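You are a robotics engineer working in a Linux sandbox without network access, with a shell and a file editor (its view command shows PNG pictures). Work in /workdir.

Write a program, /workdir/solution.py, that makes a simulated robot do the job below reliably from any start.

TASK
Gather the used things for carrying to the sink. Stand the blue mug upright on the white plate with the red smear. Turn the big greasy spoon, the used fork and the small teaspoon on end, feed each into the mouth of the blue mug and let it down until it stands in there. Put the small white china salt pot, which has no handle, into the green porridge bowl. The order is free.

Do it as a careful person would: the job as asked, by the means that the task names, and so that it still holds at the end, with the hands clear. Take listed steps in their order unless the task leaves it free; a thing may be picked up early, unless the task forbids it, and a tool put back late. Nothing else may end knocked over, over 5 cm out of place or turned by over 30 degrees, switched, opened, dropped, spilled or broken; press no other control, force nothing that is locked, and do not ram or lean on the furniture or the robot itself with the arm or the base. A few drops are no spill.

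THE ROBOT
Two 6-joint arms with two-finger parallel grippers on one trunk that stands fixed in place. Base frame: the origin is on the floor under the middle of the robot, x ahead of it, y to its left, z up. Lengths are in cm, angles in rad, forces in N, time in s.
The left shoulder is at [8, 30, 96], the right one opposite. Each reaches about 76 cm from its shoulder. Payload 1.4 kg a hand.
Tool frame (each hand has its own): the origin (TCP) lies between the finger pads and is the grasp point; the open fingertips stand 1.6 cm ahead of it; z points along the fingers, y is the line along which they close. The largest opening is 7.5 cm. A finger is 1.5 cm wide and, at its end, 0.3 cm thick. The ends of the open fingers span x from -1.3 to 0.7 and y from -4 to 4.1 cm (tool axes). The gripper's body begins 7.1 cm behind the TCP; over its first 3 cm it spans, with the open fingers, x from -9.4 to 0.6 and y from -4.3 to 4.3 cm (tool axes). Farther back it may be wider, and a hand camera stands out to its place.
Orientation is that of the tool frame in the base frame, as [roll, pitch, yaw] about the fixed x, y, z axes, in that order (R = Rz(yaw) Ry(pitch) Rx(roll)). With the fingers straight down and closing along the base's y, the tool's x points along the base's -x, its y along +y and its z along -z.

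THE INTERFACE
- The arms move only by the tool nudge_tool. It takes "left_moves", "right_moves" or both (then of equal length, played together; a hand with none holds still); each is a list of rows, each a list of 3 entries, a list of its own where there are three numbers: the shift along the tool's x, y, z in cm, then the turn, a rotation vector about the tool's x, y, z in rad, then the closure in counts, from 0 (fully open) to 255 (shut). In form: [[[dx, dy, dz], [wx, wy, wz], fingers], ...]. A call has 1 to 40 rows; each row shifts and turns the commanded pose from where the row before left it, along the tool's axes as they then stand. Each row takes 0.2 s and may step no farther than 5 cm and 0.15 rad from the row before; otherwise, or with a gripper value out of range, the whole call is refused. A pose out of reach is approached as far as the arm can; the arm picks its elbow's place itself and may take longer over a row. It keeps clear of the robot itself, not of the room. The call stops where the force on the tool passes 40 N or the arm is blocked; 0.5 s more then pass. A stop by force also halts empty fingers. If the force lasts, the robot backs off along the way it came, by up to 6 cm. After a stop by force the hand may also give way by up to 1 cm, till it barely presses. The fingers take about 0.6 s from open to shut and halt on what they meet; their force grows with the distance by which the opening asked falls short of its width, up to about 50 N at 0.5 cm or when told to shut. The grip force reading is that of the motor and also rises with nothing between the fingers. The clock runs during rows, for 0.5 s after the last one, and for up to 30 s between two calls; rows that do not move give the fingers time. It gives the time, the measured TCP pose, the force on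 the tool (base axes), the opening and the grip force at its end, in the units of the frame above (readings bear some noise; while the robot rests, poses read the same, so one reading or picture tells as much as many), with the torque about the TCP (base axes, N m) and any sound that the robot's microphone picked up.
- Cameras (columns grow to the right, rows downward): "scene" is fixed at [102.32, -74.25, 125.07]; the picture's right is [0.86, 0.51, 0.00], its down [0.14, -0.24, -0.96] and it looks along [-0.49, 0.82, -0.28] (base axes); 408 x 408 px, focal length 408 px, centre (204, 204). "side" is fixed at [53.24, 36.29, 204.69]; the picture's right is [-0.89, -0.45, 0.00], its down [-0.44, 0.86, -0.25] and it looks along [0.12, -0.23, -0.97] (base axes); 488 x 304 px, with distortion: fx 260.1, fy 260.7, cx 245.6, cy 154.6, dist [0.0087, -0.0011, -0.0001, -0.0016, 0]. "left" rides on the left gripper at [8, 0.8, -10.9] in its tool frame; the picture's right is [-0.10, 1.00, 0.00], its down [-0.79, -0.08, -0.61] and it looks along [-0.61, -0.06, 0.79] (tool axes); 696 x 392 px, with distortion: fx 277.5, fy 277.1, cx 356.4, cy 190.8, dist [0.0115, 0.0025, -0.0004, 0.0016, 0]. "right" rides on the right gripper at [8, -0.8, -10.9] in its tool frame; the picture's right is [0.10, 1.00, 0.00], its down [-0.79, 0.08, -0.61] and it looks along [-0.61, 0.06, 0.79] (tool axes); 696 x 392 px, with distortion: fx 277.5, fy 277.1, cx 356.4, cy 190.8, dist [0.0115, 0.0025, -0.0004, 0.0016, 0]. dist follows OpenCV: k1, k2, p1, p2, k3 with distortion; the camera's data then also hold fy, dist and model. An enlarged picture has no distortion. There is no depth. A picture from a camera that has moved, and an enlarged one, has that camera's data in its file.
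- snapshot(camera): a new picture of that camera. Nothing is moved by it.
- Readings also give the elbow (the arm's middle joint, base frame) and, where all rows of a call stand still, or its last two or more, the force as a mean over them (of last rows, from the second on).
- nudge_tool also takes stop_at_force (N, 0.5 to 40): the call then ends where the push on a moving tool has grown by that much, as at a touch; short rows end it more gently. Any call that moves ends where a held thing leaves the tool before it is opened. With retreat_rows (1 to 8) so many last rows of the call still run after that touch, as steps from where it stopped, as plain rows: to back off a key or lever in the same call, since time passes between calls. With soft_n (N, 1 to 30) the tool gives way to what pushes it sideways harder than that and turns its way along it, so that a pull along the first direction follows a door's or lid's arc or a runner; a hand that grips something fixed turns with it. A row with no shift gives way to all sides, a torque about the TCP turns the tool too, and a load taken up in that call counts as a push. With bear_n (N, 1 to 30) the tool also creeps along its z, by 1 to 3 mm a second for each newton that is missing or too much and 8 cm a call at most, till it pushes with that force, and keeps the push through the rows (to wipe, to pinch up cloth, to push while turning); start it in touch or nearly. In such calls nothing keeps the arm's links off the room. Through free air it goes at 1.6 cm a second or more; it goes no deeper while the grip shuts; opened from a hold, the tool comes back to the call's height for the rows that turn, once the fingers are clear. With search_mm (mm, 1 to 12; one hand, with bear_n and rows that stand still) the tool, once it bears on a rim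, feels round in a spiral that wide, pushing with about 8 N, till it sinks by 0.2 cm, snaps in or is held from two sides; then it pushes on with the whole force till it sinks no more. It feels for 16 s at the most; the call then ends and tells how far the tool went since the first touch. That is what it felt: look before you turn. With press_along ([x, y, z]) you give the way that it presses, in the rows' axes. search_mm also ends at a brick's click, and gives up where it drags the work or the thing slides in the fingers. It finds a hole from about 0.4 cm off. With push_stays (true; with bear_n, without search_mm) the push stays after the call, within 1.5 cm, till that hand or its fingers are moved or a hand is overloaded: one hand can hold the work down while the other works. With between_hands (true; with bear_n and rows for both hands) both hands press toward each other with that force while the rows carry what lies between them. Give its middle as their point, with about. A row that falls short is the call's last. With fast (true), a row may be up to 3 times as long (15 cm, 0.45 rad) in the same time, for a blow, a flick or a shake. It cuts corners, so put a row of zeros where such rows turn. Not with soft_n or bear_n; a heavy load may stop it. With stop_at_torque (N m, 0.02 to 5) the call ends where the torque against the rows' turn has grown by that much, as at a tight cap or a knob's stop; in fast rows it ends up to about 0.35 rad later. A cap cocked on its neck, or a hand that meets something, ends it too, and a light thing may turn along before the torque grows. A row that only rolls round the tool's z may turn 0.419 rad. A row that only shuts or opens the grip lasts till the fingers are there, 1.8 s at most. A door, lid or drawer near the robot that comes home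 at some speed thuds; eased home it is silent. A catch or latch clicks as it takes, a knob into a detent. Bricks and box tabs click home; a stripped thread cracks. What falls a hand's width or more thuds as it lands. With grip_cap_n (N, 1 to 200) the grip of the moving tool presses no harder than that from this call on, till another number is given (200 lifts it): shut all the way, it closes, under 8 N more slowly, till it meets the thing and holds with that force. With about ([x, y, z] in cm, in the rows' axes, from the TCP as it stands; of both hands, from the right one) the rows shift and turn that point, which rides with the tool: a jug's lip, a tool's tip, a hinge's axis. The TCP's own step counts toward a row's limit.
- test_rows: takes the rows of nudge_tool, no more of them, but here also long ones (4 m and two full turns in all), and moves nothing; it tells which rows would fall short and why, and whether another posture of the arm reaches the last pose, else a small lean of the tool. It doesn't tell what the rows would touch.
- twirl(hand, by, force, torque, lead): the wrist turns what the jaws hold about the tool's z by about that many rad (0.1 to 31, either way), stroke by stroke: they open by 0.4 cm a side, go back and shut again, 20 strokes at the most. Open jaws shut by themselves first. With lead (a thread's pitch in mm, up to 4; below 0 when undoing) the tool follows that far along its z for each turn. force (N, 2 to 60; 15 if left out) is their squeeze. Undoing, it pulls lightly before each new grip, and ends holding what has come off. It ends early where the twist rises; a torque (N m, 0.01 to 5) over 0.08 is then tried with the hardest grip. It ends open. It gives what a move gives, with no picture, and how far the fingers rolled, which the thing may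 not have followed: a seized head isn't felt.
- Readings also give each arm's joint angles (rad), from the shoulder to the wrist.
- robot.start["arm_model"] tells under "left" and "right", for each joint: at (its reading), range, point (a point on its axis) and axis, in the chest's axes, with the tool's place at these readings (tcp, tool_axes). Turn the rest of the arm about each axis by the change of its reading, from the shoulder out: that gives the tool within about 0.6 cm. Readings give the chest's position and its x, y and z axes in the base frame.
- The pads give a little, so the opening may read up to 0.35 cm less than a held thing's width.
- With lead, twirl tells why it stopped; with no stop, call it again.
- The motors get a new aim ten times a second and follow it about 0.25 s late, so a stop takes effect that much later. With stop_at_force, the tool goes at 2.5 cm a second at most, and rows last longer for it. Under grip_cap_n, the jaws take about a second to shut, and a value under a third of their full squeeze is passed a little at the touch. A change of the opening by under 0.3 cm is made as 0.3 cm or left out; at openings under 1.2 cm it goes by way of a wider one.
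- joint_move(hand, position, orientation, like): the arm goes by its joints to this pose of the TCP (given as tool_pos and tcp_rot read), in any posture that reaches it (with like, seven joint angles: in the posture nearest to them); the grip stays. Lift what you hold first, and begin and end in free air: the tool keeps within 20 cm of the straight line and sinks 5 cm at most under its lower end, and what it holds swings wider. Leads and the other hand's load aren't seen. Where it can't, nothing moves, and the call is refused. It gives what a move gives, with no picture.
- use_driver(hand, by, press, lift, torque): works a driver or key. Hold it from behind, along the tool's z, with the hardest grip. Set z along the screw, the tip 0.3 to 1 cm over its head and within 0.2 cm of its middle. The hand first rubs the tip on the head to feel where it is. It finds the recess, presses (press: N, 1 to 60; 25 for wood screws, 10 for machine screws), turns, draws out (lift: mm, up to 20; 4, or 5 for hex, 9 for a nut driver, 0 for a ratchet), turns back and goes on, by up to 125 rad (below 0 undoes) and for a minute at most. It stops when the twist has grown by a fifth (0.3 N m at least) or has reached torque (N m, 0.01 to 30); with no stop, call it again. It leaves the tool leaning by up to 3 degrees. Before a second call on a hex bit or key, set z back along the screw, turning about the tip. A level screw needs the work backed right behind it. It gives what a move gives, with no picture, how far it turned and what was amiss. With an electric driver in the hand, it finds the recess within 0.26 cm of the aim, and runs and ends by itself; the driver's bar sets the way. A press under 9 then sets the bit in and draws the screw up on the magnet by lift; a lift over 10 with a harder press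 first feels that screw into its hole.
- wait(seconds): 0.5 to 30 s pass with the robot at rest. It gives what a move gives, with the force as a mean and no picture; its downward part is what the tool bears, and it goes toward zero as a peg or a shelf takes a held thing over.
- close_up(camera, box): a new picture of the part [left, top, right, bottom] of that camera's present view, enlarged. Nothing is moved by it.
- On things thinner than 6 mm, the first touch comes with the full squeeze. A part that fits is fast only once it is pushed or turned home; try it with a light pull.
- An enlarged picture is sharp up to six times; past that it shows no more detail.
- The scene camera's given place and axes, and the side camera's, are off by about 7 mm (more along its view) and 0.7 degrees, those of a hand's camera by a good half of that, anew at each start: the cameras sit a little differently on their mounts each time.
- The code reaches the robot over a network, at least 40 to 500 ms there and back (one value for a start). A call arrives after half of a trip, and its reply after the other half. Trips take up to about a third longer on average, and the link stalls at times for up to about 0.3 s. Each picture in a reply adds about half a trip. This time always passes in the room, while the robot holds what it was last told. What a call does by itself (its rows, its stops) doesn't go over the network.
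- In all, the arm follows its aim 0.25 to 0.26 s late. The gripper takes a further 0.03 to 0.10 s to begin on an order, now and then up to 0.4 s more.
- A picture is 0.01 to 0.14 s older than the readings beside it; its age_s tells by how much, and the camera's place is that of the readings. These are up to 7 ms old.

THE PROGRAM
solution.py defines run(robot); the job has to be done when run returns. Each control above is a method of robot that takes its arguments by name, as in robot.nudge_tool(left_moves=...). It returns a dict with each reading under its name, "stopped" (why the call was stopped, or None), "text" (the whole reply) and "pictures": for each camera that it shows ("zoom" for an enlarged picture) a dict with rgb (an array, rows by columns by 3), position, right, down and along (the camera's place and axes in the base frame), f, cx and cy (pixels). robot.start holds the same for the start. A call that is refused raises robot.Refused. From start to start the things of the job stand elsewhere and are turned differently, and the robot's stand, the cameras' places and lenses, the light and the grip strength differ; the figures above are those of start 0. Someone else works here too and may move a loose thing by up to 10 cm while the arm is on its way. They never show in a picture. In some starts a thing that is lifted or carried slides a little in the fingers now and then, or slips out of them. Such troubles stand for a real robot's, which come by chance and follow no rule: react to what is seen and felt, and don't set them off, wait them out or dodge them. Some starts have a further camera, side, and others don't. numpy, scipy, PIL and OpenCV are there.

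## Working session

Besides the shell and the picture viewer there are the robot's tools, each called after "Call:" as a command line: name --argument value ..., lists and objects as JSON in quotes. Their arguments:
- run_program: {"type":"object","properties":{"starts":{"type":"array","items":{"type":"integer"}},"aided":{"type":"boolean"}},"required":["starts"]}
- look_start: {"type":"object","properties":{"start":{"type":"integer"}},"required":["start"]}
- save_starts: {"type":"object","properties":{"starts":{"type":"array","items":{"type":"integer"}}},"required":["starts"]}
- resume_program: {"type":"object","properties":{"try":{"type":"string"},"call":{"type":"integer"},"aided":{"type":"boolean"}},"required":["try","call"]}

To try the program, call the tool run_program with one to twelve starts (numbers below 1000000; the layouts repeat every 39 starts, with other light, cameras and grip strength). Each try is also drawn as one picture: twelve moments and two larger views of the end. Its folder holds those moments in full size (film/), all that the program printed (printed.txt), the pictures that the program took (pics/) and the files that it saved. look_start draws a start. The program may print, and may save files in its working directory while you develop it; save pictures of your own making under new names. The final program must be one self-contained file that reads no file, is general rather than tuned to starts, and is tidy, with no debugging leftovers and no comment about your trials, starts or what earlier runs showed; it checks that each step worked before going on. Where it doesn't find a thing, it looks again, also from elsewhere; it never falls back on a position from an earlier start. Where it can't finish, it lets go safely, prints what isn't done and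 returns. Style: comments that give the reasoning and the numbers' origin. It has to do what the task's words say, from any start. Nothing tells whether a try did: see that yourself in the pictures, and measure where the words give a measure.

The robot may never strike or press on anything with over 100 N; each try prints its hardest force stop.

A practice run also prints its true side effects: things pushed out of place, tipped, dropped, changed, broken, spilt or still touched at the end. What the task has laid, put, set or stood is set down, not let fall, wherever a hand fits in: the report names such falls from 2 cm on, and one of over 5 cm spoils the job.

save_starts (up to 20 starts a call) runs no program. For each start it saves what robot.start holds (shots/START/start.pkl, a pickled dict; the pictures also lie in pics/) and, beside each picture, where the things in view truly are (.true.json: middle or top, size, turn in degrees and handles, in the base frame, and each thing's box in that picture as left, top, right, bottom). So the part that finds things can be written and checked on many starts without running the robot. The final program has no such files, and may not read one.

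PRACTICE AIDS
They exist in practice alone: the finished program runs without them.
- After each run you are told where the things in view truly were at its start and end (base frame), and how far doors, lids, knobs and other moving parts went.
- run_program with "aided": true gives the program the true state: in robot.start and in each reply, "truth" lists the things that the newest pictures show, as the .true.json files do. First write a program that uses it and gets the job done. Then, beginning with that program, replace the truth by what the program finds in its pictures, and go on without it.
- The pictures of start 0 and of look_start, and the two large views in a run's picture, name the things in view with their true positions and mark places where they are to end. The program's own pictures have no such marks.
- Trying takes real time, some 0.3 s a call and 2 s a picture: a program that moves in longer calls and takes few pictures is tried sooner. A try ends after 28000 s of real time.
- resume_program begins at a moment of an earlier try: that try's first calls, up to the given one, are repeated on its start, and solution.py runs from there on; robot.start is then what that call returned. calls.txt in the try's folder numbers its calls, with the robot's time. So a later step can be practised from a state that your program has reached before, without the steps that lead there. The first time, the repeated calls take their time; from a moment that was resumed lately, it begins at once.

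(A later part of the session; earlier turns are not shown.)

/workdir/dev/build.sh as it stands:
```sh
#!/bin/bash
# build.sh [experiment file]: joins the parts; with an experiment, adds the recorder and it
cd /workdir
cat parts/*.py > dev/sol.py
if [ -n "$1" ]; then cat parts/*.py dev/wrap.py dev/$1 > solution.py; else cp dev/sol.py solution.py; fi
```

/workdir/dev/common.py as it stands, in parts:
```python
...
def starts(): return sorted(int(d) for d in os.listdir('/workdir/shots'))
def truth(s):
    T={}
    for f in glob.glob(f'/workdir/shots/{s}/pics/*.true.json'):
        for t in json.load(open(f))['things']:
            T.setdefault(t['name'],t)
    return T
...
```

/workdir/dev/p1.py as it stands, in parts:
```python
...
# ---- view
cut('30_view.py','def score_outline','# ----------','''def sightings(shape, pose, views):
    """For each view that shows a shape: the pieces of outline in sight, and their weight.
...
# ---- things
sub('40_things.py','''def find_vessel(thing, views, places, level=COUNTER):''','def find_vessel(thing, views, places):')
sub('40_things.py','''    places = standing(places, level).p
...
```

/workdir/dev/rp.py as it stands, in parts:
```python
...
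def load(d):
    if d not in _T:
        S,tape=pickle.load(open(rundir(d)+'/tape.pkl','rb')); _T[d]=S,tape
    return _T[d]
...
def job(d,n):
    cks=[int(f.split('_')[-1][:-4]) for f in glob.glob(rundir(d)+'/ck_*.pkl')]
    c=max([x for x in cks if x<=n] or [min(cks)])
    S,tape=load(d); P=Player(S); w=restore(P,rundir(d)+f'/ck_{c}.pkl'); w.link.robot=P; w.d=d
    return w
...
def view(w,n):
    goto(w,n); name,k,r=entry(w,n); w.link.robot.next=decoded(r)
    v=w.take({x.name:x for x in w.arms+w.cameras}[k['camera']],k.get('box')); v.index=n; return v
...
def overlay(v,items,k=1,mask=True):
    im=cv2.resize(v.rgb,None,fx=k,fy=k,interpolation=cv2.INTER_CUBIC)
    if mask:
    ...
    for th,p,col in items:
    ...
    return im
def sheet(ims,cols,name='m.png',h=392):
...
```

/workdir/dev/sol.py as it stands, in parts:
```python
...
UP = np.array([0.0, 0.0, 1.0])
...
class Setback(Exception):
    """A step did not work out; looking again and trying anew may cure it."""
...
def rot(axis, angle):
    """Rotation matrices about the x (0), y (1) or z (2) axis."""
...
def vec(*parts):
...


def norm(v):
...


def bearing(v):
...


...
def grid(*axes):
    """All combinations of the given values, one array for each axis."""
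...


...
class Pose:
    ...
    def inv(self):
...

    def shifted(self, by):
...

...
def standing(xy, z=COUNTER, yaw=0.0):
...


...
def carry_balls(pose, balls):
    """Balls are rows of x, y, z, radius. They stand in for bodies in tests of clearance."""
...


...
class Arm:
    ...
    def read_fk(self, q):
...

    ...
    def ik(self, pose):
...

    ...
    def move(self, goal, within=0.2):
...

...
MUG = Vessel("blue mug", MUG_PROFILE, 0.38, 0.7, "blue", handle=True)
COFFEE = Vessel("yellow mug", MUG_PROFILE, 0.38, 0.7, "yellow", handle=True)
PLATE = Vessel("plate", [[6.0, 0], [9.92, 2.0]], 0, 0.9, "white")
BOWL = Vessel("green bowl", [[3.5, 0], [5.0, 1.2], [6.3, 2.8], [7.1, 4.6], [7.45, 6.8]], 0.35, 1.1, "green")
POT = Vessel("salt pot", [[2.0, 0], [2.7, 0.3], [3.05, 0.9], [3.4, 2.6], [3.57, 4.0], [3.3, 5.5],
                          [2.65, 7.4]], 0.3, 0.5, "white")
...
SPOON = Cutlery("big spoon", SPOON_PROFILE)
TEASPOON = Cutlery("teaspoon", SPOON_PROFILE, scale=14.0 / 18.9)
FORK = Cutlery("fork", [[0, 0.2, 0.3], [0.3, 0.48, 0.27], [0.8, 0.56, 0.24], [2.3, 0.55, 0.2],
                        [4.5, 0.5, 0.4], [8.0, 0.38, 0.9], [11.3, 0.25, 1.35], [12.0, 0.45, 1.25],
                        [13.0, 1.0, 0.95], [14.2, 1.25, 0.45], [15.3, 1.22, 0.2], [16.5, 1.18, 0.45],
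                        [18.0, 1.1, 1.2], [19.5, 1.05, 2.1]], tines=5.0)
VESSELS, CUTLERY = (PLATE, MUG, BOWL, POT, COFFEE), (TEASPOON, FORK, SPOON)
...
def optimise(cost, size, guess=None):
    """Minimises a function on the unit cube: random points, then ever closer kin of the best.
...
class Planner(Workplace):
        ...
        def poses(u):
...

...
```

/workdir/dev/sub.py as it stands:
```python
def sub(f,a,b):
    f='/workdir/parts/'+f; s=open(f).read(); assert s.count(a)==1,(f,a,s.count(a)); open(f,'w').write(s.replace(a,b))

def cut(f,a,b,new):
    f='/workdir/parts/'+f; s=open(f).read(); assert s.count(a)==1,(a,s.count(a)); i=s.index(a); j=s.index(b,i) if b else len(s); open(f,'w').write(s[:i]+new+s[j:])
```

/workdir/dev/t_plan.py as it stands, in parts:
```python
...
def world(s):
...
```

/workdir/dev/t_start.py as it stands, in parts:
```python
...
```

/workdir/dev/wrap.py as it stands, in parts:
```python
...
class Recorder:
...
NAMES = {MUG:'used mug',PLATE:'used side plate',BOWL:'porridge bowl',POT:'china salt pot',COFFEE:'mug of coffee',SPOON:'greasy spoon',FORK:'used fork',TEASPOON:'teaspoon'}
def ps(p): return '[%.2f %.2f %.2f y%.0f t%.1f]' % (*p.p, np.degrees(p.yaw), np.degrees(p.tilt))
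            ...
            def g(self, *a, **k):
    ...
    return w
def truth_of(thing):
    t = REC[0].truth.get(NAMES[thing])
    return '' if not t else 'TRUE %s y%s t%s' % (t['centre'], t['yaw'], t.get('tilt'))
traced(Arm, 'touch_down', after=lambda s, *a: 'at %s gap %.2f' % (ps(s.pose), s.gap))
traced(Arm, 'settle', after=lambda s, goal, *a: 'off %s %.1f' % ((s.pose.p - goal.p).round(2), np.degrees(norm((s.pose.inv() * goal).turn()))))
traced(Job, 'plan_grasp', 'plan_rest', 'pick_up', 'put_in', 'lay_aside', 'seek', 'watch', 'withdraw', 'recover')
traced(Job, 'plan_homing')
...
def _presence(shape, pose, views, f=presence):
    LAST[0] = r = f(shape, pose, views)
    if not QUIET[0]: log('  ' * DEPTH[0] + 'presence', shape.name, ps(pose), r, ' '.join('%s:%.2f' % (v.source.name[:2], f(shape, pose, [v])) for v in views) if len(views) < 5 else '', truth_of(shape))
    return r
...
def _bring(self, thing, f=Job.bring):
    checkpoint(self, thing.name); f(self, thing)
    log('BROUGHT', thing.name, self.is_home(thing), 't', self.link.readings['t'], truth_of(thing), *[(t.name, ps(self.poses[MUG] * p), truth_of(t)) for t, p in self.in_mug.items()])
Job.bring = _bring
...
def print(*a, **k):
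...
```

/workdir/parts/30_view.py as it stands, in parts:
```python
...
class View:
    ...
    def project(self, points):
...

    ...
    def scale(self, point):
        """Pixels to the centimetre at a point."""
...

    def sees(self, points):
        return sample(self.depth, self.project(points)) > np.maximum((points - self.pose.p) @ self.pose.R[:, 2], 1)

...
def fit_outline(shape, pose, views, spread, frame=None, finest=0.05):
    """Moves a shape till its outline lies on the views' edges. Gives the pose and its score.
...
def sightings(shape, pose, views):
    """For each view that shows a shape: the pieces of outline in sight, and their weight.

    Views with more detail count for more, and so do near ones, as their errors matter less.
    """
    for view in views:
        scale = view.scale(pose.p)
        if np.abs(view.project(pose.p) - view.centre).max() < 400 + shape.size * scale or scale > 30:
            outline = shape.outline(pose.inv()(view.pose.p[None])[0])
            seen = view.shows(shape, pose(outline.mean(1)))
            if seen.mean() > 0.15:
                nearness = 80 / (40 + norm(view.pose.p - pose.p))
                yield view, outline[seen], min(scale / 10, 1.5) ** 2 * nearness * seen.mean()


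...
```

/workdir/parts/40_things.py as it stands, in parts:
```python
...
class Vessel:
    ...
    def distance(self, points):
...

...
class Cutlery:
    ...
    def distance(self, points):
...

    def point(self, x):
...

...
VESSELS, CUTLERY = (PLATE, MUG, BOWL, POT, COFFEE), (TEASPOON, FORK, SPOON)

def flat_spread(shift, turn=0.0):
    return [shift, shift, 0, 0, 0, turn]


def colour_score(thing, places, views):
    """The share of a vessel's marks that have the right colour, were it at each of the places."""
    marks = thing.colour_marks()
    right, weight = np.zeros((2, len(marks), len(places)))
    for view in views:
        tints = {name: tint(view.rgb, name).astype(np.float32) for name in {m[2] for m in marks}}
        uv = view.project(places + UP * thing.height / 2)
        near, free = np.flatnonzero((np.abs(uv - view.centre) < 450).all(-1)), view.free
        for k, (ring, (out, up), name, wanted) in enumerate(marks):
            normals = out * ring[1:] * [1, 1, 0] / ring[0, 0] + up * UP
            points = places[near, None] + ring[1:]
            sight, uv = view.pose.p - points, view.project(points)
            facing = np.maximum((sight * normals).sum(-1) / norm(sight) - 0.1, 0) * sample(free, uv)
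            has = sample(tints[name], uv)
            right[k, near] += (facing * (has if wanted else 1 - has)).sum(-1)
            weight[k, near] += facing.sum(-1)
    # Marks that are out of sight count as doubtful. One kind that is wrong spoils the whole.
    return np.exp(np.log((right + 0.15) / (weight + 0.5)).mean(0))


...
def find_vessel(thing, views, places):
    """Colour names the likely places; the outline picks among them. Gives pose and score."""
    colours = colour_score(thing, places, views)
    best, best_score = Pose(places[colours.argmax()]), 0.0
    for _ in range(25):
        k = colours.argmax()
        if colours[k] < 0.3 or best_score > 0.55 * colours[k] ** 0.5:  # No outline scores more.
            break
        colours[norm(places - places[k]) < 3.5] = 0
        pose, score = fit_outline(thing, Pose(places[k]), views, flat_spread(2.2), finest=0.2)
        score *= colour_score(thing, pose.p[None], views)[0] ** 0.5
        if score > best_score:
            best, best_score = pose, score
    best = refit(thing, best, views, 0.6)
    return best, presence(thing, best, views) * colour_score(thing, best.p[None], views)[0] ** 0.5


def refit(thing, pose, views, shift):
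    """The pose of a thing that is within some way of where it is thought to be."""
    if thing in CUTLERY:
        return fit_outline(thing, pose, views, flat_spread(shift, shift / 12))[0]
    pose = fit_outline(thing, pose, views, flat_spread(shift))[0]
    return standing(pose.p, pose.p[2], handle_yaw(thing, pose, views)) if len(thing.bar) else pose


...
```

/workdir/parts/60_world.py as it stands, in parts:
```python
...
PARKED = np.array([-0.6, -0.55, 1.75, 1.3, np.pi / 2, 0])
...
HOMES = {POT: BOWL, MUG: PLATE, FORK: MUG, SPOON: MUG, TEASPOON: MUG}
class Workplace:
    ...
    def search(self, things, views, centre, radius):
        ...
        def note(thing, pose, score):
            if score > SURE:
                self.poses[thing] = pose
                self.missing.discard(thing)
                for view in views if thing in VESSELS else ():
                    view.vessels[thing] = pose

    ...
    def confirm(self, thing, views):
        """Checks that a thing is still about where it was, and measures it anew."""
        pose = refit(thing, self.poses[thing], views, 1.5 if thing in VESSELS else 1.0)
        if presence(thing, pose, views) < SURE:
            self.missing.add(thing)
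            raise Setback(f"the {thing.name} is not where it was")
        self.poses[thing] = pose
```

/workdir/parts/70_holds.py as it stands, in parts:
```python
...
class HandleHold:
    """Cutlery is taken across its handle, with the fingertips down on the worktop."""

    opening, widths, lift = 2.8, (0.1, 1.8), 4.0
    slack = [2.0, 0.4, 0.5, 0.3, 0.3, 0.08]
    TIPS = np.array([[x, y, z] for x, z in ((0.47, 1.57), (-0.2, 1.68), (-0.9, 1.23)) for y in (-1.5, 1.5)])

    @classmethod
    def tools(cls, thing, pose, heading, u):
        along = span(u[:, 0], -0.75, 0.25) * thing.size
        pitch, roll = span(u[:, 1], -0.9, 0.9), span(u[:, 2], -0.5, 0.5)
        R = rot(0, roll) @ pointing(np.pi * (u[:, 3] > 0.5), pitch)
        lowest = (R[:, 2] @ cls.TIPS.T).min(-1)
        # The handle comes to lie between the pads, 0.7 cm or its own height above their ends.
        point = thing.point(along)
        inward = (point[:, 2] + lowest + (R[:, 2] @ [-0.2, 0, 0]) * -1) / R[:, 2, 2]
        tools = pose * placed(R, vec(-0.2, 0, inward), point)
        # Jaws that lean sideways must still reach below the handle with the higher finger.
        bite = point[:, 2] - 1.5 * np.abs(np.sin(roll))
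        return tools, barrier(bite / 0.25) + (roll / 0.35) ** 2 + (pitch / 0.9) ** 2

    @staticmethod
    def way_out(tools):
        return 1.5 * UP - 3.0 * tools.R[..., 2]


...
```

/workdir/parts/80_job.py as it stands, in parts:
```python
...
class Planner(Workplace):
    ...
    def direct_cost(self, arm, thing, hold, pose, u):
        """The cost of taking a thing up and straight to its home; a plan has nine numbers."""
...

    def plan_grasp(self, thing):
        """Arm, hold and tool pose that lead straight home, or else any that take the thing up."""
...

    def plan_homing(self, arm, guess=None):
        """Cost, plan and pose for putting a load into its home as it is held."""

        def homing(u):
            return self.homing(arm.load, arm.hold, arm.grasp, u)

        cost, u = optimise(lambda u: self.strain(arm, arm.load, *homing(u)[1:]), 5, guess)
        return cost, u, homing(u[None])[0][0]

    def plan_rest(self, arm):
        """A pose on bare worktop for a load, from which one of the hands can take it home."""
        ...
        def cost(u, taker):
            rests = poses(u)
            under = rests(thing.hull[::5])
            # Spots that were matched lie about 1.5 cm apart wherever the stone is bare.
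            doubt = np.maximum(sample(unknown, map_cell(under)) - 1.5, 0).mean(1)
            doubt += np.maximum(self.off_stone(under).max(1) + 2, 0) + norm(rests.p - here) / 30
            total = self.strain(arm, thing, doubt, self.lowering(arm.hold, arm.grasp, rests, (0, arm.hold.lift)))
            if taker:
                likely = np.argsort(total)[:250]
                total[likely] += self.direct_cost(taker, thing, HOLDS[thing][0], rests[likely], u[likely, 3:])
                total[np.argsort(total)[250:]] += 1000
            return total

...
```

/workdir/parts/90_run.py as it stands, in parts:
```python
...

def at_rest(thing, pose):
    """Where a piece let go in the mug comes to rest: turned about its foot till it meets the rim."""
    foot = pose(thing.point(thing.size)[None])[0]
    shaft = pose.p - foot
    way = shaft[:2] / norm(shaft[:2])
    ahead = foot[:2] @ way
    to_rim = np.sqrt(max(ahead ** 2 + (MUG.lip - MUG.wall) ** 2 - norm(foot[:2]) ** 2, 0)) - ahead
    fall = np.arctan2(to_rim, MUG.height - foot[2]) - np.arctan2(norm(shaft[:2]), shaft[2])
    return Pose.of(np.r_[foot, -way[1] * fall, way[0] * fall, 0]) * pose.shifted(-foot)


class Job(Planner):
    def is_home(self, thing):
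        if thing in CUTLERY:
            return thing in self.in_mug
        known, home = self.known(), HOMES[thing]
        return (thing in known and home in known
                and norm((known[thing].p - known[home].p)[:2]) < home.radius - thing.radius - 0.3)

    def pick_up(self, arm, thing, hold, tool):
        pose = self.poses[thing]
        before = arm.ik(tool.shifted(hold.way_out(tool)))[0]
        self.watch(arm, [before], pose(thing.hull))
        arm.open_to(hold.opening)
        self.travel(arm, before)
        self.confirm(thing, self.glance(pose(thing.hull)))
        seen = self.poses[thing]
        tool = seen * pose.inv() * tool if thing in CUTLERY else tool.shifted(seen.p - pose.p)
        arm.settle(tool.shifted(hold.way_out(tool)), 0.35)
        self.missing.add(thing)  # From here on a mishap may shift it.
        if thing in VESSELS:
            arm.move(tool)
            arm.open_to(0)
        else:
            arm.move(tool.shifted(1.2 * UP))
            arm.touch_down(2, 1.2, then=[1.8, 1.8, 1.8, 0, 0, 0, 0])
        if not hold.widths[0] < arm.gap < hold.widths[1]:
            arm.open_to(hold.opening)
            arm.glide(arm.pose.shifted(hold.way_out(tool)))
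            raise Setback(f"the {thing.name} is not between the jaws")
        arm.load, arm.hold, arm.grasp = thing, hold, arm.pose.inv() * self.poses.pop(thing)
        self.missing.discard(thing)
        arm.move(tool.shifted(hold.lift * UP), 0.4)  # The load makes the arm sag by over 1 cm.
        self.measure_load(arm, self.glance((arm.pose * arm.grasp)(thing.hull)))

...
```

```bash
cd /workdir/dev; python3 - <<'E'
from t_plan import *
o=[]
for s in starts():
    w=world(s)
    for th in CUTLERY:
        for v in (PLATE,BOWL,COFFEE):
            if th in w.poses and v in w.poses:
                d=norm((w.poses[th](th.hull)-w.poses[v].p)[:,:2]); 
                if d.min()<v.radius+0.7: o.append('%d %s/%s %.1f(x%.0f)'%(s,th.name[:4],v.name[:2],v.radius-d.min(),th.hull[d.argmin(),0]))
print(' | '.join(o))
E
cat > t_a.py <<'E'
from rp import *
d='011_start4'; S,tape=load(d); ims=[]
for n in range(42,252):
    name,k,r=tape[n-1]
    if name in('snapshot','close_up') and n in (48,64,87,93,110,129,150,178,186,221,237,251): pass
L=[(n,tape[n-1][1]['camera']) for n in range(42,252) if tape[n-1][0] in('snapshot','close_up') and tape[n-1][1]['camera'] in('left','right')]
print(L)
E
python3 t_a.py
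```

```text
2 fork/pl 0.0(x10) | 2 big /pl 1.0(x-9) | 4 big /pl 1.0(x-9) | 7 fork/pl 0.0(x10) | 9 big /pl 1.0(x-9) | 16 big /pl 1.0(x-9) | 24 fork/pl 0.0(x10) | 28 fork/pl 0.0(x10) | 32 big /pl 1.0(x-9) | 34 fork/pl 0.0(x10) | 36 fork/pl 0.0(x10)
[(47, 'left'), (48, 'right'), (57, 'left'), (58, 'right'), (64, 'left'), (65, 'right'), (86, 'left'), (87, 'right'), (93, 'left'), (94, 'right'), (103, 'left'), (104, 'right'), (110, 'left'), (111, 'right'), (128, 'left'), (129, 'right'), (135, 'left'), (136, 'right'), (144, 'left'), (145, 'right'), (150, 'left'), (151, 'right'), (161, 'left'), (162, 'right'), (168, 'left'), (169, 'right'), (178, 'left'), (179, 'right'), (185, 'left'), (186, 'right'), (194, 'left'), (196, 'left'), (202, 'left'), (203, 'right'), (214, 'left'), (215, 'right'), (221, 'left'), (222, 'right'), (230, 'left'), (231, 'right'), (237, 'left'), (238, 'right'), (250, 'left'), (251, 'right')]
```

```bash
cd /workdir/dev; cat > t_a.py <<'E'
from rp import *
d='011_start4'; ims=[]
for n,th in ((48,POT),(65,BOWL),(93,MUG),(110,PLATE),(150,FORK),(151,MUG),(203,SPOON),(221,TEASPOON),(237,MUG)):
    w=job(d,n); v=view(w,n); ims.append(overlay(v,[(th,w.poses[th],(255,0,0))] if th in w.poses else []))
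sheet(ims,3,h=300)
E
python3 t_a.py
```

```text
(no output)
```

View /workdir/dev/m.png

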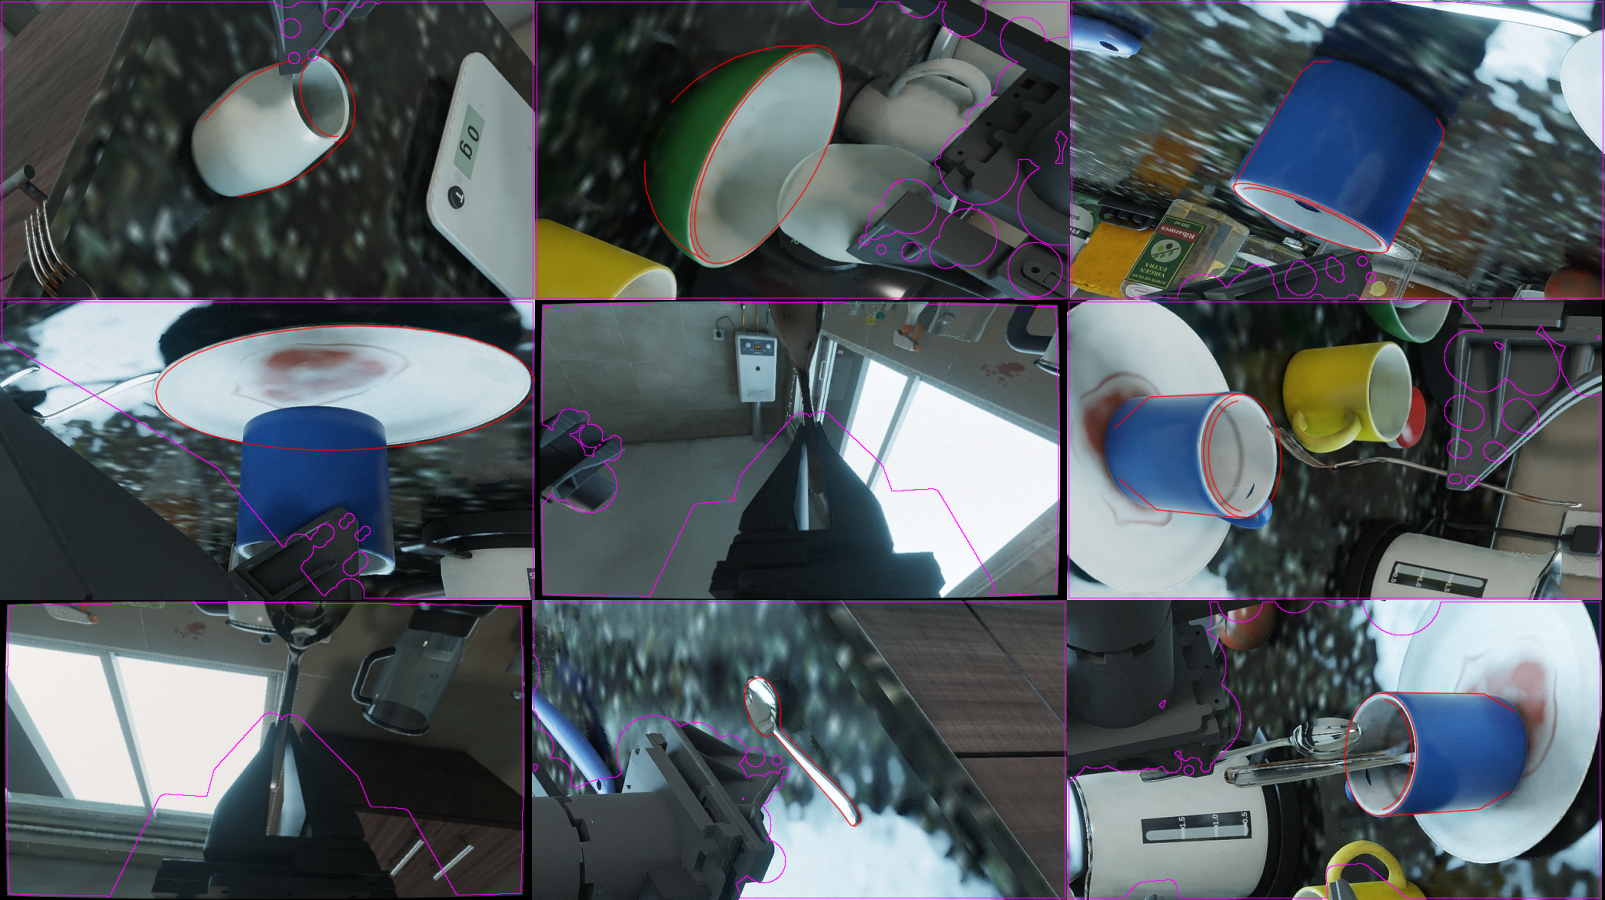

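```bash
cd /workdir/dev; cat > p2.py <<'E'
from sub import *
sub('30_view.py','''        scale = view.scale(pose.p)
        if np.abs(view.project(pose.p) - view.centre).max() < 400 + shape.size * scale or scale > 30:
''','''        scale = view.scale(pose.p)
        if view.may_show(pose.p, shape.size):
''')
sub('30_view.py','''    def sees(self, points):''','''    def may_show(self, points, radius):
        half = np.array(self.rgb.shape[1::-1]) / 2
        return (np.abs(self.project(points) - half) - half).max(-1) < 2 * radius * self.scale(points)

    def sees(self, points):''')
sub('40_things.py','''        uv = view.project(places + UP * thing.height / 2)
        near, free = np.flatnonzero((np.abs(uv - view.centre) < 450).all(-1)), view.free
''','''        near, free = np.flatnonzero(view.may_show(places, thing.size)), view.free
''')
sub('40_things.py','''def refit(thing, pose, views, shift):
    """The pose of a thing that is within some way of where it is thought to be."""
    if thing in CUTLERY:
        return fit_outline(thing, pose, views, flat_spread(shift, shift / 12))[0]
    pose = fit_outline(thing, pose, views, flat_spread(shift))[0]
''','''def refit(thing, pose, views, shift, rise=0.0):
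    """The pose of a thing that is within some way of where it is thought to be."""
    pose = fit_outline(thing, pose, views, [shift, shift, rise, 0, 0, shift / 12 * (thing in CUTLERY)])[0]
    if thing in CUTLERY:
        return pose
''')
sub('40_things.py','''def flat_spread(shift, turn=0.0):
    return [shift, shift, 0, 0, 0, turn]


''','')
sub('40_things.py','flat_spread(2.2)','[2.2, 2.2, 0, 0, 0, 0]')
sub('60_world.py','''        """Checks that a thing is still about where it was, and measures it anew."""
        pose = refit(thing, self.poses[thing], views, 1.5 if thing in VESSELS else 1.0)
''','''        """Checks that a thing is still about where it was, and measures it anew.

        Its height is left a little free, or a slanting view would turn an error of height into
        a much larger one of distance.
        """
        pose = refit(thing, self.poses[thing], views, 1.5 if thing in VESSELS else 1.0, 0.3)
''')
sub('60_world.py','''        self.poses[thing] = pose

''' if False else '''            raise Setback(f"the {thing.name} is not where it was")
        self.poses[thing] = pose
''','''            raise Setback(f"the {thing.name} is not where it was")
        self.poses[thing] = standing(pose.p, self.poses[thing].p[2], pose.yaw)
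''')
sub('70_holds.py','slack = [2.0, 0.4, 0.5, 0.3, 0.3, 0.08]','slack = [2.0, 0.4, 0.5, 0.12, 0.3, 0.08]')
sub('80_job.py','''    def plan_homing(self''','''    def plan_slide(self, arm, thing):
        """The shortest level move after which a thing can be lifted: it may lie under the plate's rim."""
        room, pose = self.room(arm, without=thing), self.poses[thing]
        slides = vec(*grid(np.arange(-4, 4.1, 0.5), np.arange(-4, 4.1, 0.5)), 0)
        balls = carry_balls(pose.shifted(slides[:, None] + np.arange(0, 3, 0.5)[:, None] * UP), thing.balls)
        clearance = room.clearance(balls, len(thing.balls)).min(-1)
        return slides[(norm(slides) + 10 * np.maximum(0.9 - clearance, 0)).argmin()]

    def plan_homing(self''')
sub('90_run.py','''        self.missing.add(thing)  # From here on''','''        slide = self.plan_slide(arm, thing)
        self.missing.add(thing)  # From here on''')
sub('90_run.py','''        arm.move(tool.shifted(hold.lift * UP), 0.4)''','''        if slide.any():
            arm.move(arm.pose.shifted(slide + 0.3 * UP), 0.3)
        arm.move(tool.shifted(slide + hold.lift * UP), 0.4)''')
cut('90_run.py','def at_rest','class Job','''def at_rest(thing, pose):
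    """Where a piece let go in the mug comes to rest.

    It falls on the way that it leans, and its foot slides to the opposite wall, which makes it
    lean by 30 degrees.
    """
    foot = pose(thing.point(thing.size)[None])[0]
    shaft = pose.p - foot
    way, fall = rot(2, bearing(shaft)), np.pi / 6 - np.arctan2(norm(shaft[:2]), shaft[2])
    return Pose(way @ [-2.8, 0, MUG.floor], way @ rot(1, fall) @ way.T) * pose.shifted(-foot)


''')
s=open('wrap.py').read()
s=s.replace('''def truth_of(thing):
    t = REC[0].truth.get(NAMES[thing])
    return '' if not t else 'TRUE %s y%s t%s' % (t['centre'], t['yaw'], t.get('tilt'))''','''MID = {MUG: (1.9, 0, 4.72), COFFEE: (1.9, 0, 4.72), PLATE: (0, 0, 1), BOWL: (0, 0, 3.4), POT: (0, 0, 3.7), FORK: (0, 0, 1.1), SPOON: (0, 0, .9), TEASPOON: (0, 0, .7)}
def truth_of(thing, pose=None):
    t = REC[0].truth.get(NAMES[thing])
    if t and pose: return 'ERR %s y%s t%s' % ((pose(np.array([MID[thing]]))[0] - t['centre']).round(1), t['yaw'], t.get('tilt'))
    return '' if not t else 'TRUE %s y%s t%s' % (t['centre'], t['yaw'], t.get('tilt'))''')
s=s.replace("if len(views) < 5 else '', truth_of(shape))","if len(views) < 5 else '', truth_of(shape, pose))")
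s=s.replace("*[(t.name, ps(self.poses[MUG] * p), truth_of(t)) for t, p in self.in_mug.items()])","*[(t.name, ps(self.poses[MUG] * p), truth_of(t, self.poses[MUG] * p)) for t, p in self.in_mug.items()])")
s=s.replace("'plan_grasp', ","'plan_grasp', 'plan_slide', ")
open('wrap.py','w').write(s)
E
python3 p2.py; ./build.sh exp7.py; cd /workdir/dev; cat > t_a.py <<'E'
from t_plan import *
for s in (4,2,7,26):
    w=world(s); print(s,[(th.name,w.plan_slide(w.arms[0],th)) for th in HOMES])
# offline check of the rest planner
for s,th in ((10,TEASPOON),(11,SPOON),(12,TEASPOON),(38,POT),(0,TEASPOON)):
    w=world(s); t=time.time()
    if th is not POT: w.poses[MUG]=standing(w.poses[PLATE].p,90.9,0)
    w.stone=np.array([p for p in w.places[::3] if norm(p-w.poses[PLATE].p)<45 and (p-w.poses[PLATE].p)[:2]@w.poses[PLATE].p[:2]/norm(w.poses[PLATE].p[:2])>-12]); w.worktop=ConvexHull(w.stone[:,:2]).equations
    arm,hold,tool=w.plan_grasp(th); p0=w.poses.pop(th)
    arm.load,arm.hold,arm.grasp=th,hold,tool.inv()*p0
    P=arm.read_fk(arm.ik(tool.shifted(4*UP))[0]); r=w.link.readings; r[arm.name+'_tool_pos']=P.p; r[arm.name+'_tcp_rot']=Rotation.from_matrix(np.array(P.R)).as_euler('xyz')
    t1=time.time(); g=w.plan_rest(arm); t2=time.time(); arm.load=None; w.poses[th]=g
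    P=arm.read_fk(PARKED); r[arm.name+'_tool_pos']=P.p; r[arm.name+'_tcp_rot']=Rotation.from_matrix(np.array(P.R)).as_euler('xyz')
    c=[optimise(lambda u:w.direct_cost(a,th,hold,g,u),9)[0] for a in w.arms]
    print(s,arm.name,p0.p.round(),np.degrees(p0.yaw).round(),'->',g.p.round(),np.degrees(g.yaw).round(),np.round(c,1),'%.0fs'%(t2-t1))
E
python3 t_a.py
```

```text
4 [('salt pot', array([0., 0., 0.])), ('blue mug', array([0., 0., 0.])), ('fork', array([0., 0., 0.])), ('big spoon', array([-1.5, -1.5,  0. ])), ('teaspoon', array([0., 0., 0.]))]
2 [('salt pot', array([0., 0., 0.])), ('blue mug', array([0., 0., 0.])), ('fork', array([-0.5,  1. ,  0. ])), ('big spoon', array([-1.5, -1.5,  0. ])), ('teaspoon', array([0., 0., 0.]))]
7 [('salt pot', array([0., 0., 0.])), ('blue mug', array([0., 0., 0.])), ('fork', array([-0.5,  1. ,  0. ])), ('big spoon', array([0., 0., 0.])), ('teaspoon', array([0., 0., 0.]))]
26 [('salt pot', array([0., 0., 0.])), ('blue mug', array([0., 0., 0.])), ('fork', array([0., 0., 0.])), ('big spoon', array([0., 0., 0.])), ('teaspoon', array([0., 0., 0.]))]
10 right [ 56. -14.  90.] -92.0 -> [ 42. -18.  90.] -76.0 [2.8 1.7] 8s
11 right [ 61. -11.  90.] 169.0 -> [ 56. -25.  90.] -127.0 [408.8   2.2] 8s
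12 left [60. 18. 90.] 121.0 -> [55. 27. 90.] 103.0 [  3.3 374.9] 9s
38 right [64. -4. 90.] -179.0 -> [ 68. -19.  90.] 164.0 [580.4   7.3] 8s
0 right [ 61. -22.  90.] 33.0 -> [ 58. -19.  90.] 71.0 [338.5   2.8] 8s
```

```bash
cd /workdir/dev; python3 - <<'E'
from sub import *
sub('80_job.py','norm(rests.p - here) / 30','norm(rests.p - here) / 60')
E
./build.sh exp7.py
```

```text
(no output)
```

Call:
run_program --starts '[49,50,51,77,41,61]' --aided true

```text
start 49: the program ran to its end; ended at 243 s after 134 calls; force stops 0; side effects: none; picture: runs/012_start49/film.png
truly, at the start (base frame, cm): used mug middle [65.8, -23.9, 94.7], turned 110.0 degrees; used side plate middle [47.3, 6.8, 91.0], turned -171.0 degrees; greasy spoon middle [46.5, -16.6, 90.9], turned 94.0 degrees; mug dirty top [66.4, -25.6, 90.7], turned 110.0 degrees; teaspoon middle [55.8, -14.2, 90.7], turned -92.0 degrees; used fork middle [54.3, 29.5, 91.1], turned -90.0 degrees; china salt pot middle [45.5, 50.9, 93.7], turned -58.0 degrees; porridge bowl middle [70.4, 40.5, 93.4], turned 144.0 degrees; top drawer middle [62.5, -31.6, 77.4], slid to 0.0 (shut 0.0, open 42.0); dish brush middle [67.2, -45.0, 92.0], turned -86.0 degrees; second drawer middle [62.4, -31.6, 60.9], slid to 0.0 (shut 0.0, open 42.0); right crockery cupboard door middle [42.7, 16.5, 49.0], turned to 0.0 degrees (shut 0.0, open 90.0)
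truly, at the end (base frame, cm): used mug middle [65.8, -23.9, 94.7], turned 110.0 degrees; used side plate middle [47.3, 6.8, 91.0], turned -171.0 degrees; greasy spoon middle [46.5, -16.6, 90.9], turned 94.0 degrees; mug dirty top [66.4, -25.6, 90.7], turned 110.0 degrees; teaspoon middle [55.8, -14.2, 90.7], turned -92.0 degrees; used fork middle [54.3, 29.5, 91.1], turned -90.0 degrees; china salt pot middle [45.1, 41.9, 93.7], turned -112.0 degrees; porridge bowl middle [70.4, 40.6, 93.4], turned 160.0 degrees
truly, parts that move: top drawer slides from 0 (shut) to 420 (open) mm: 0 at the start, 0 to 0 on the way, 0 at the end; second drawer slides from 0 (shut) to 420 (open) mm: 0 at the start, 0 to 0 on the way, 0 at the end; right crockery cupboard door turns from 0 (shut) to 90 (open) degrees: 0 at the start, 0 to 0 on the way, 0 at the end; dial turns from 0 (shut) to 355 (open) degrees: 0 at the start, 0 to 0 on the way, 0 at the end; kitchen scale tare button slides from 0 (shut) to 2 (open) mm: -0 at the start, -0 to -0 on the way, -0 at the end; blender speed dial turns from 0 (shut) to 120 (open) degrees: 0 at the start, 0 to 0 on the way, 0 at the end
Setback: the salt pot cannot be made out in the hand.
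Setback: the salt pot cannot be made out in the hand.
Setback: the salt pot cannot be made out in the hand.
Setback: the salt pot cannot be made out in the hand.
Setback: the salt pot cannot be made out in the hand.
Setback: the salt pot cannot be made out in the hand.
Not done: the salt pot has not been put into the green bowl.
Not done: the blue mug has not been put on the plate.
Not done: the fork has not been put into the blue mug.
Not done: the big spoon has not been put into the blue mug.
Not done: the teaspoon has not been put into the blue mug.

start 50: the program ran to its end; ended at 574 s after 285 calls; force stops 0; side effects: none; picture: runs/012_start50/film.png
truly, at the start (base frame, cm): used mug middle [66.1, -27.8, 94.7], turned 180.0 degrees; used side plate middle [57.0, 5.0, 91.0], turned -90.0 degrees; greasy spoon middle [60.8, -10.8, 90.9], turned 169.0 degrees; mug dirty top [67.9, -27.8, 90.7], turned 180.0 degrees; teaspoon middle [47.2, -21.1, 90.7], turned 170.0 degrees; used fork middle [55.3, 33.7, 91.1], turned 82.0 degrees; china salt pot middle [45.7, 40.4, 93.7], turned 141.0 degrees; porridge bowl middle [74.2, 36.5, 93.4], turned -160.0 degrees; top drawer middle [62.5, -36.6, 77.4], slid to 0.0 (shut 0.0, open 42.0); second drawer middle [62.4, -36.6, 60.9], slid to 0.0 (shut 0.0, open 42.0); dish brush middle [67.2, -50.0, 92.0], turned -86.0 degrees
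truly, at the end (base frame, cm): used mug middle [55.7, 4.0, 95.4], turned -130.0 degrees; used side plate middle [57.0, 5.0, 91.0], turned -90.0 degrees; greasy spoon middle [59.5, 4.2, 99.1], turned 152.0 degrees; mug dirty top [56.9, 5.3, 91.3], turned -130.0 degrees; teaspoon middle [58.0, 5.5, 97.5], turned 165.0 degrees; used fork middle [58.9, 3.6, 99.4], turned 142.0 degrees; china salt pot middle [74.7, 36.4, 94.5], turned 138.0 degrees; porridge bowl middle [74.2, 36.5, 93.4], turned -161.0 degrees
truly, parts that move: top drawer slides from 0 (shut) to 420 (open) mm: 0 at the start, 0 to 0 on the way, 0 at the end; second drawer slides from 0 (shut) to 420 (open) mm: 0 at the start, 0 to 0 on the way, 0 at the end; kitchen scale tare button slides from 0 (shut) to 2 (open) mm: -0 at the start, -0 to -0 on the way, -0 at the end; kettle switch turns from 0 (shut) to 14 (open) degrees: 0 at the start, 0 to 0 on the way, 0 at the end; blender speed dial turns from 0 (shut) to 120 (open) degrees: 0 at the start, 0 to 0 on the way, 0 at the end; dial turns from 0 (shut) to 355 (open) degrees: 0 at the start, 0 to 0 on the way, 0 at the end; kettle lid turns from 0 (shut) to 82 (open) degrees: -0 at the start, -0 to -0 on the way, -0 at the end
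Setback: the blue mug is not where it was.

start 51: the program ran to its end; ended at 627 s after 323 calls; force stops 0; side effects: none; picture: runs/012_start51/film.png
truly, at the start (base frame, cm): used mug middle [70.0, 41.6, 94.7], turned -85.0 degrees; used side plate middle [40.3, 47.4, 91.0], turned -45.0 degrees; greasy spoon middle [49.5, 33.7, 90.9], turned 41.0 degrees; mug dirty top [69.9, 43.4, 90.7], turned -85.0 degrees; teaspoon middle [59.9, 18.3, 90.7], turned 121.0 degrees; used fork middle [18.0, 66.8, 91.1], turned -32.0 degrees; china salt pot middle [10.7, 57.3, 93.7], turned 20.0 degrees; porridge bowl middle [26.2, 84.4, 93.4], turned -88.0 degrees; mug of coffee middle [44.2, 67.5, 94.7], turned -75.0 degrees; dial middle [49.5, 79.2, 94.8], turned to 0.0 degrees (shut 0.0, open 355.0); kitchen timer middle [49.5, 79.2, 91.7], turned -45.0 degrees
truly, at the end (base frame, cm): used mug middle [40.2, 45.5, 95.4], turned -90.0 degrees; used side plate middle [40.3, 47.4, 91.0], turned -45.0 degrees; greasy spoon middle [41.5, 49.0, 99.5], turned -122.0 degrees; mug dirty top [40.2, 47.3, 91.3], turned -90.0 degrees; teaspoon middle [40.4, 47.6, 98.0], turned -123.0 degrees; used fork middle [42.0, 49.4, 99.5], turned -121.0 degrees; china salt pot middle [25.2, 84.4, 94.5], turned 21.0 degrees; porridge bowl middle [26.2, 84.4, 93.4], turned -88.0 degrees; mug of coffee middle [44.2, 67.5, 94.7], turned -75.0 degrees
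truly, parts that move: dial turns from 0 (shut) to 355 (open) degrees: 0 at the start, 0 to 0 on the way, 0 at the end; blender speed dial turns from 0 (shut) to 120 (open) degrees: 0 at the start, 0 to 0 on the way, 0 at the end; kitchen scale tare button slides from 0 (shut) to 2 (open) mm: -0 at the start, -0 to -0 on the way, -0 at the end; kettle lid turns from 0 (shut) to 82 (open) degrees: -0 at the start, -0 to -0 on the way, -0 at the end; kettle switch turns from 0 (shut) to 14 (open) degrees: 0 at the start, 0 to 0 on the way, 0 at the end; top drawer slides from 0 (shut) to 420 (open) mm: 0 at the start, 0 to 0 on the way, 0 at the end; second drawer slides from 0 (shut) to 420 (open) mm: 0 at the start, 0 to 0 on the way, 0 at the end
Setback: the right arm was stopped: stopped in row 1 (left hand): the held thing left the tool; the commanded pose is now the measured one.
Setback: the left arm was stopped: stopped in row 2 (left hand): the held thing left the tool; the commanded pose is now the measured one.

start 77: the program ran to its end; ended at 330 s after 153 calls; force stops 0; side effects: salt pot is still touched; picture: runs/012_start77/film.png
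truly, at the start (base frame, cm): used mug middle [41.7, -76.7, 94.7], turned -90.0 degrees; used side plate middle [50.9, -36.8, 91.0], turned -135.0 degrees; greasy spoon middle [38.7, -46.3, 90.9], turned -55.0 degrees; mug dirty top [41.7, -75.0, 90.7], turned -90.0 degrees; teaspoon middle [20.5, -59.1, 90.7], turned 76.0 degrees; used fork middle [59.0, -18.1, 91.1], turned 122.0 degrees; china salt pot middle [63.5, -4.1, 93.7], turned -179.0 degrees; porridge bowl middle [82.2, -25.2, 93.4], turned -26.0 degrees; top drawer middle [25.4, -70.1, 77.4], slid to 0.0 (shut 0.0, open 42.0); dish brush middle [19.2, -82.9, 92.0], turned -131.0 degrees
truly, at the end (base frame, cm): used mug middle [41.7, -76.7, 94.7], turned -90.0 degrees; used side plate middle [50.9, -36.8, 91.0], turned -135.0 degrees; greasy spoon middle [38.7, -46.3, 90.9], turned -55.0 degrees; mug dirty top [41.7, -75.0, 90.7], turned -90.0 degrees; teaspoon middle [20.5, -59.1, 90.7], turned 76.0 degrees; used fork middle [58.4, -18.5, 91.1], turned 116.0 degrees; china salt pot middle [20.6, -40.0, 107.0], turned 120.0 degrees; porridge bowl middle [82.2, -25.2, 93.4], turned -26.0 degrees; top drawer middle [25.4, -70.1, 77.4], slid to 0.0 (shut 0.0, open 42.0)
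truly, parts that move: top drawer slides from 0 (shut) to 420 (open) mm: 0 at the start, 0 to 0 on the way, 0 at the end; dial turns from 0 (shut) to 355 (open) degrees: 0 at the start, 0 to 0 on the way, 0 at the end; kettle switch turns from 0 (shut) to 14 (open) degrees: 0 at the start, 0 to 0 on the way, 0 at the end; kettle lid turns from 0 (shut) to 82 (open) degrees: -0 at the start, -0 to -0 on the way, -0 at the end; kitchen scale tare button slides from 0 (shut) to 2 (open) mm: -0 at the start, -0 to -0 on the way, -0 at the end; blender speed dial turns from 0 (shut) to 120 (open) degrees: 0 at the start, 0 to 0 on the way, 0 at the end
Setback: the salt pot does not go down far enough.
Setback: the salt pot does not go down far enough.
Setback: the right arm was stopped: stopped in row 2 (right hand): the arm was blocked; the commanded pose is now the measured one.
Setback: the salt pot does not go down far enough.
Setback: the salt pot does not go down far enough.
Setback: the right arm was stopped: stopped in row 2 (right hand): the arm was blocked; the commanded pose is now the measured one.
Setback: the salt pot does not go down far enough.
Not done: the salt pot has not been put into the green bowl.
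Not done: the blue mug has not been put on the plate.
Not done: the fork has not been put into the blue mug.
Not done: the big spoon has not been put into the blue mug.
Not done: the teaspoon has not been put into the blue mug.

start 41: the program ran to its end; ended at 614 s after 355 calls; force stops 0; side effects: none; picture: runs/012_start41/film.png
truly, at the start (base frame, cm): used mug middle [65.8, -29.2, 94.7], turned 73.0 degrees; used side plate middle [57.0, -5.0, 91.0], turned -90.0 degrees; greasy spoon middle [52.0, -22.0, 90.9], turned -90.0 degrees; mug dirty top [65.3, -30.9, 90.7], turned 73.0 degrees; teaspoon middle [46.0, -39.6, 90.7], turned 125.0 degrees; used fork middle [54.3, 14.5, 91.1], turned -90.0 degrees; china salt pot middle [44.8, 20.5, 93.7], turned -49.0 degrees; porridge bowl middle [72.3, 31.5, 93.4], turned 174.0 degrees; top drawer middle [62.5, -46.6, 77.4], slid to 0.0 (shut 0.0, open 42.0); left crockery cupboard door middle [42.7, 46.2, 49.0], turned to 0.0 degrees (shut 0.0, open 100.0)
truly, at the end (base frame, cm): used mug middle [57.1, -2.6, 95.4], turned 105.0 degrees; used side plate middle [57.0, -5.0, 91.0], turned -90.0 degrees; greasy spoon middle [60.3, -5.3, 99.1], turned 156.0 degrees; mug dirty top [57.6, -4.3, 91.3], turned 105.0 degrees; teaspoon middle [58.5, -4.4, 97.7], turned 164.0 degrees; used fork middle [59.6, -5.9, 99.4], turned 142.0 degrees; china salt pot middle [72.4, 31.0, 94.5], turned 11.0 degrees; porridge bowl middle [72.3, 31.5, 93.4], turned 174.0 degrees
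truly, parts that move: top drawer slides from 0 (shut) to 420 (open) mm: 0 at the start, 0 to 0 on the way, 0 at the end; left crockery cupboard door turns from 0 (shut) to 100 (open) degrees: 0 at the start, 0 to 0 on the way, 0 at the end; blender speed dial turns from 0 (shut) to 120 (open) degrees: 0 at the start, 0 to 0 on the way, 0 at the end; dial turns from 0 (shut) to 355 (open) degrees: 0 at the start, 0 to 0 on the way, 0 at the end; kitchen scale tare button slides from 0 (shut) to 2 (open) mm: -0 at the start, -0 to -0 on the way, -0 at the end; kettle switch turns from 0 (shut) to 14 (open) degrees: 0 at the start, 0 to 0 on the way, 0 at the end; kettle lid turns from 0 (shut) to 82 (open) degrees: -0 at the start, -0 to -0 on the way, -0 at the end; second drawer slides from 0 (shut) to 420 (open) mm: 0 at the start, 0 to 0 on the way, 0 at the end
Setback: the right arm was stopped: stopped in row 7 (right hand): the held thing left the tool; the commanded pose is now the measured one.
Setback: the right arm cannot reach along its way.
Setback: the big spoon is not where it was.

start 61: the program ran to its end; ended at 360 s after 222 calls; force stops 0; side effects: none; picture: runs/012_start61/film.png
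truly, at the start (base frame, cm): used mug middle [34.1, -78.2, 94.7], turned 112.0 degrees; used side plate middle [43.8, -43.8, 91.0], turned -135.0 degrees; greasy spoon middle [34.4, -59.9, 90.9], turned 133.0 degrees; mug dirty top [34.8, -79.9, 90.7], turned 112.0 degrees; teaspoon middle [14.5, -57.6, 90.7], turned 53.0 degrees; used fork middle [53.7, -19.9, 91.1], turned 106.0 degrees; china salt pot middle [62.2, -4.3, 93.7], turned -130.0 degrees; porridge bowl middle [78.3, -34.9, 93.4], turned -165.0 degrees; top drawer middle [18.3, -77.1, 77.4], slid to 0.0 (shut 0.0, open 42.0); dish brush middle [12.2, -89.9, 92.0], turned -131.0 degrees
truly, at the end (base frame, cm): used mug middle [43.0, -43.1, 95.4], turned 153.0 degrees; used side plate middle [43.8, -43.8, 91.0], turned -135.0 degrees; greasy spoon middle [46.8, -45.8, 99.1], turned 136.0 degrees; mug dirty top [44.6, -43.9, 91.3], turned 153.0 degrees; teaspoon middle [45.2, -44.6, 97.8], turned 133.0 degrees; used fork middle [47.0, -45.1, 99.4], turned 151.0 degrees; china salt pot middle [78.2, -34.9, 94.5], turned -131.0 degrees; porridge bowl middle [78.3, -34.9, 93.4], turned -165.0 degrees
truly, parts that move: top drawer slides from 0 (shut) to 420 (open) mm: 0 at the start, 0 to 0 on the way, 0 at the end; kettle switch turns from 0 (shut) to 14 (open) degrees: 0 at the start, 0 to 0 on the way, 0 at the end; kettle lid turns from 0 (shut) to 82 (open) degrees: -0 at the start, -0 to -0 on the way, -0 at the end; dial turns from 0 (shut) to 355 (open) degrees: 0 at the start, 0 to 0 on the way, 0 at the end; kitchen scale tare button slides from 0 (shut) to 2 (open) mm: -0 at the start, -0 to -0 on the way, -0 at the end; blender speed dial turns from 0 (shut) to 120 (open) degrees: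 0 at the start, 0 to 0 on the way, 0 at the end; second drawer slides from 0 (shut) to 420 (open) mm: 0 at the start, 0 to 0 on the way, 0 at the end
```

```bash
cd /workdir; tail -qn1 runs/012_*/log.txt
```

```text
END 355 calls 1337.17 s real 111.04 s cpu
END 134 calls 460.8 s real 61.27 s cpu
END 285 calls 1113.53 s real 94.59 s cpu
END 323 calls 1230.98 s real 109.03 s cpu
END 222 calls 708.89 s real 71.14 s cpu
END 153 calls 664.24 s real 101.45 s cpu
```

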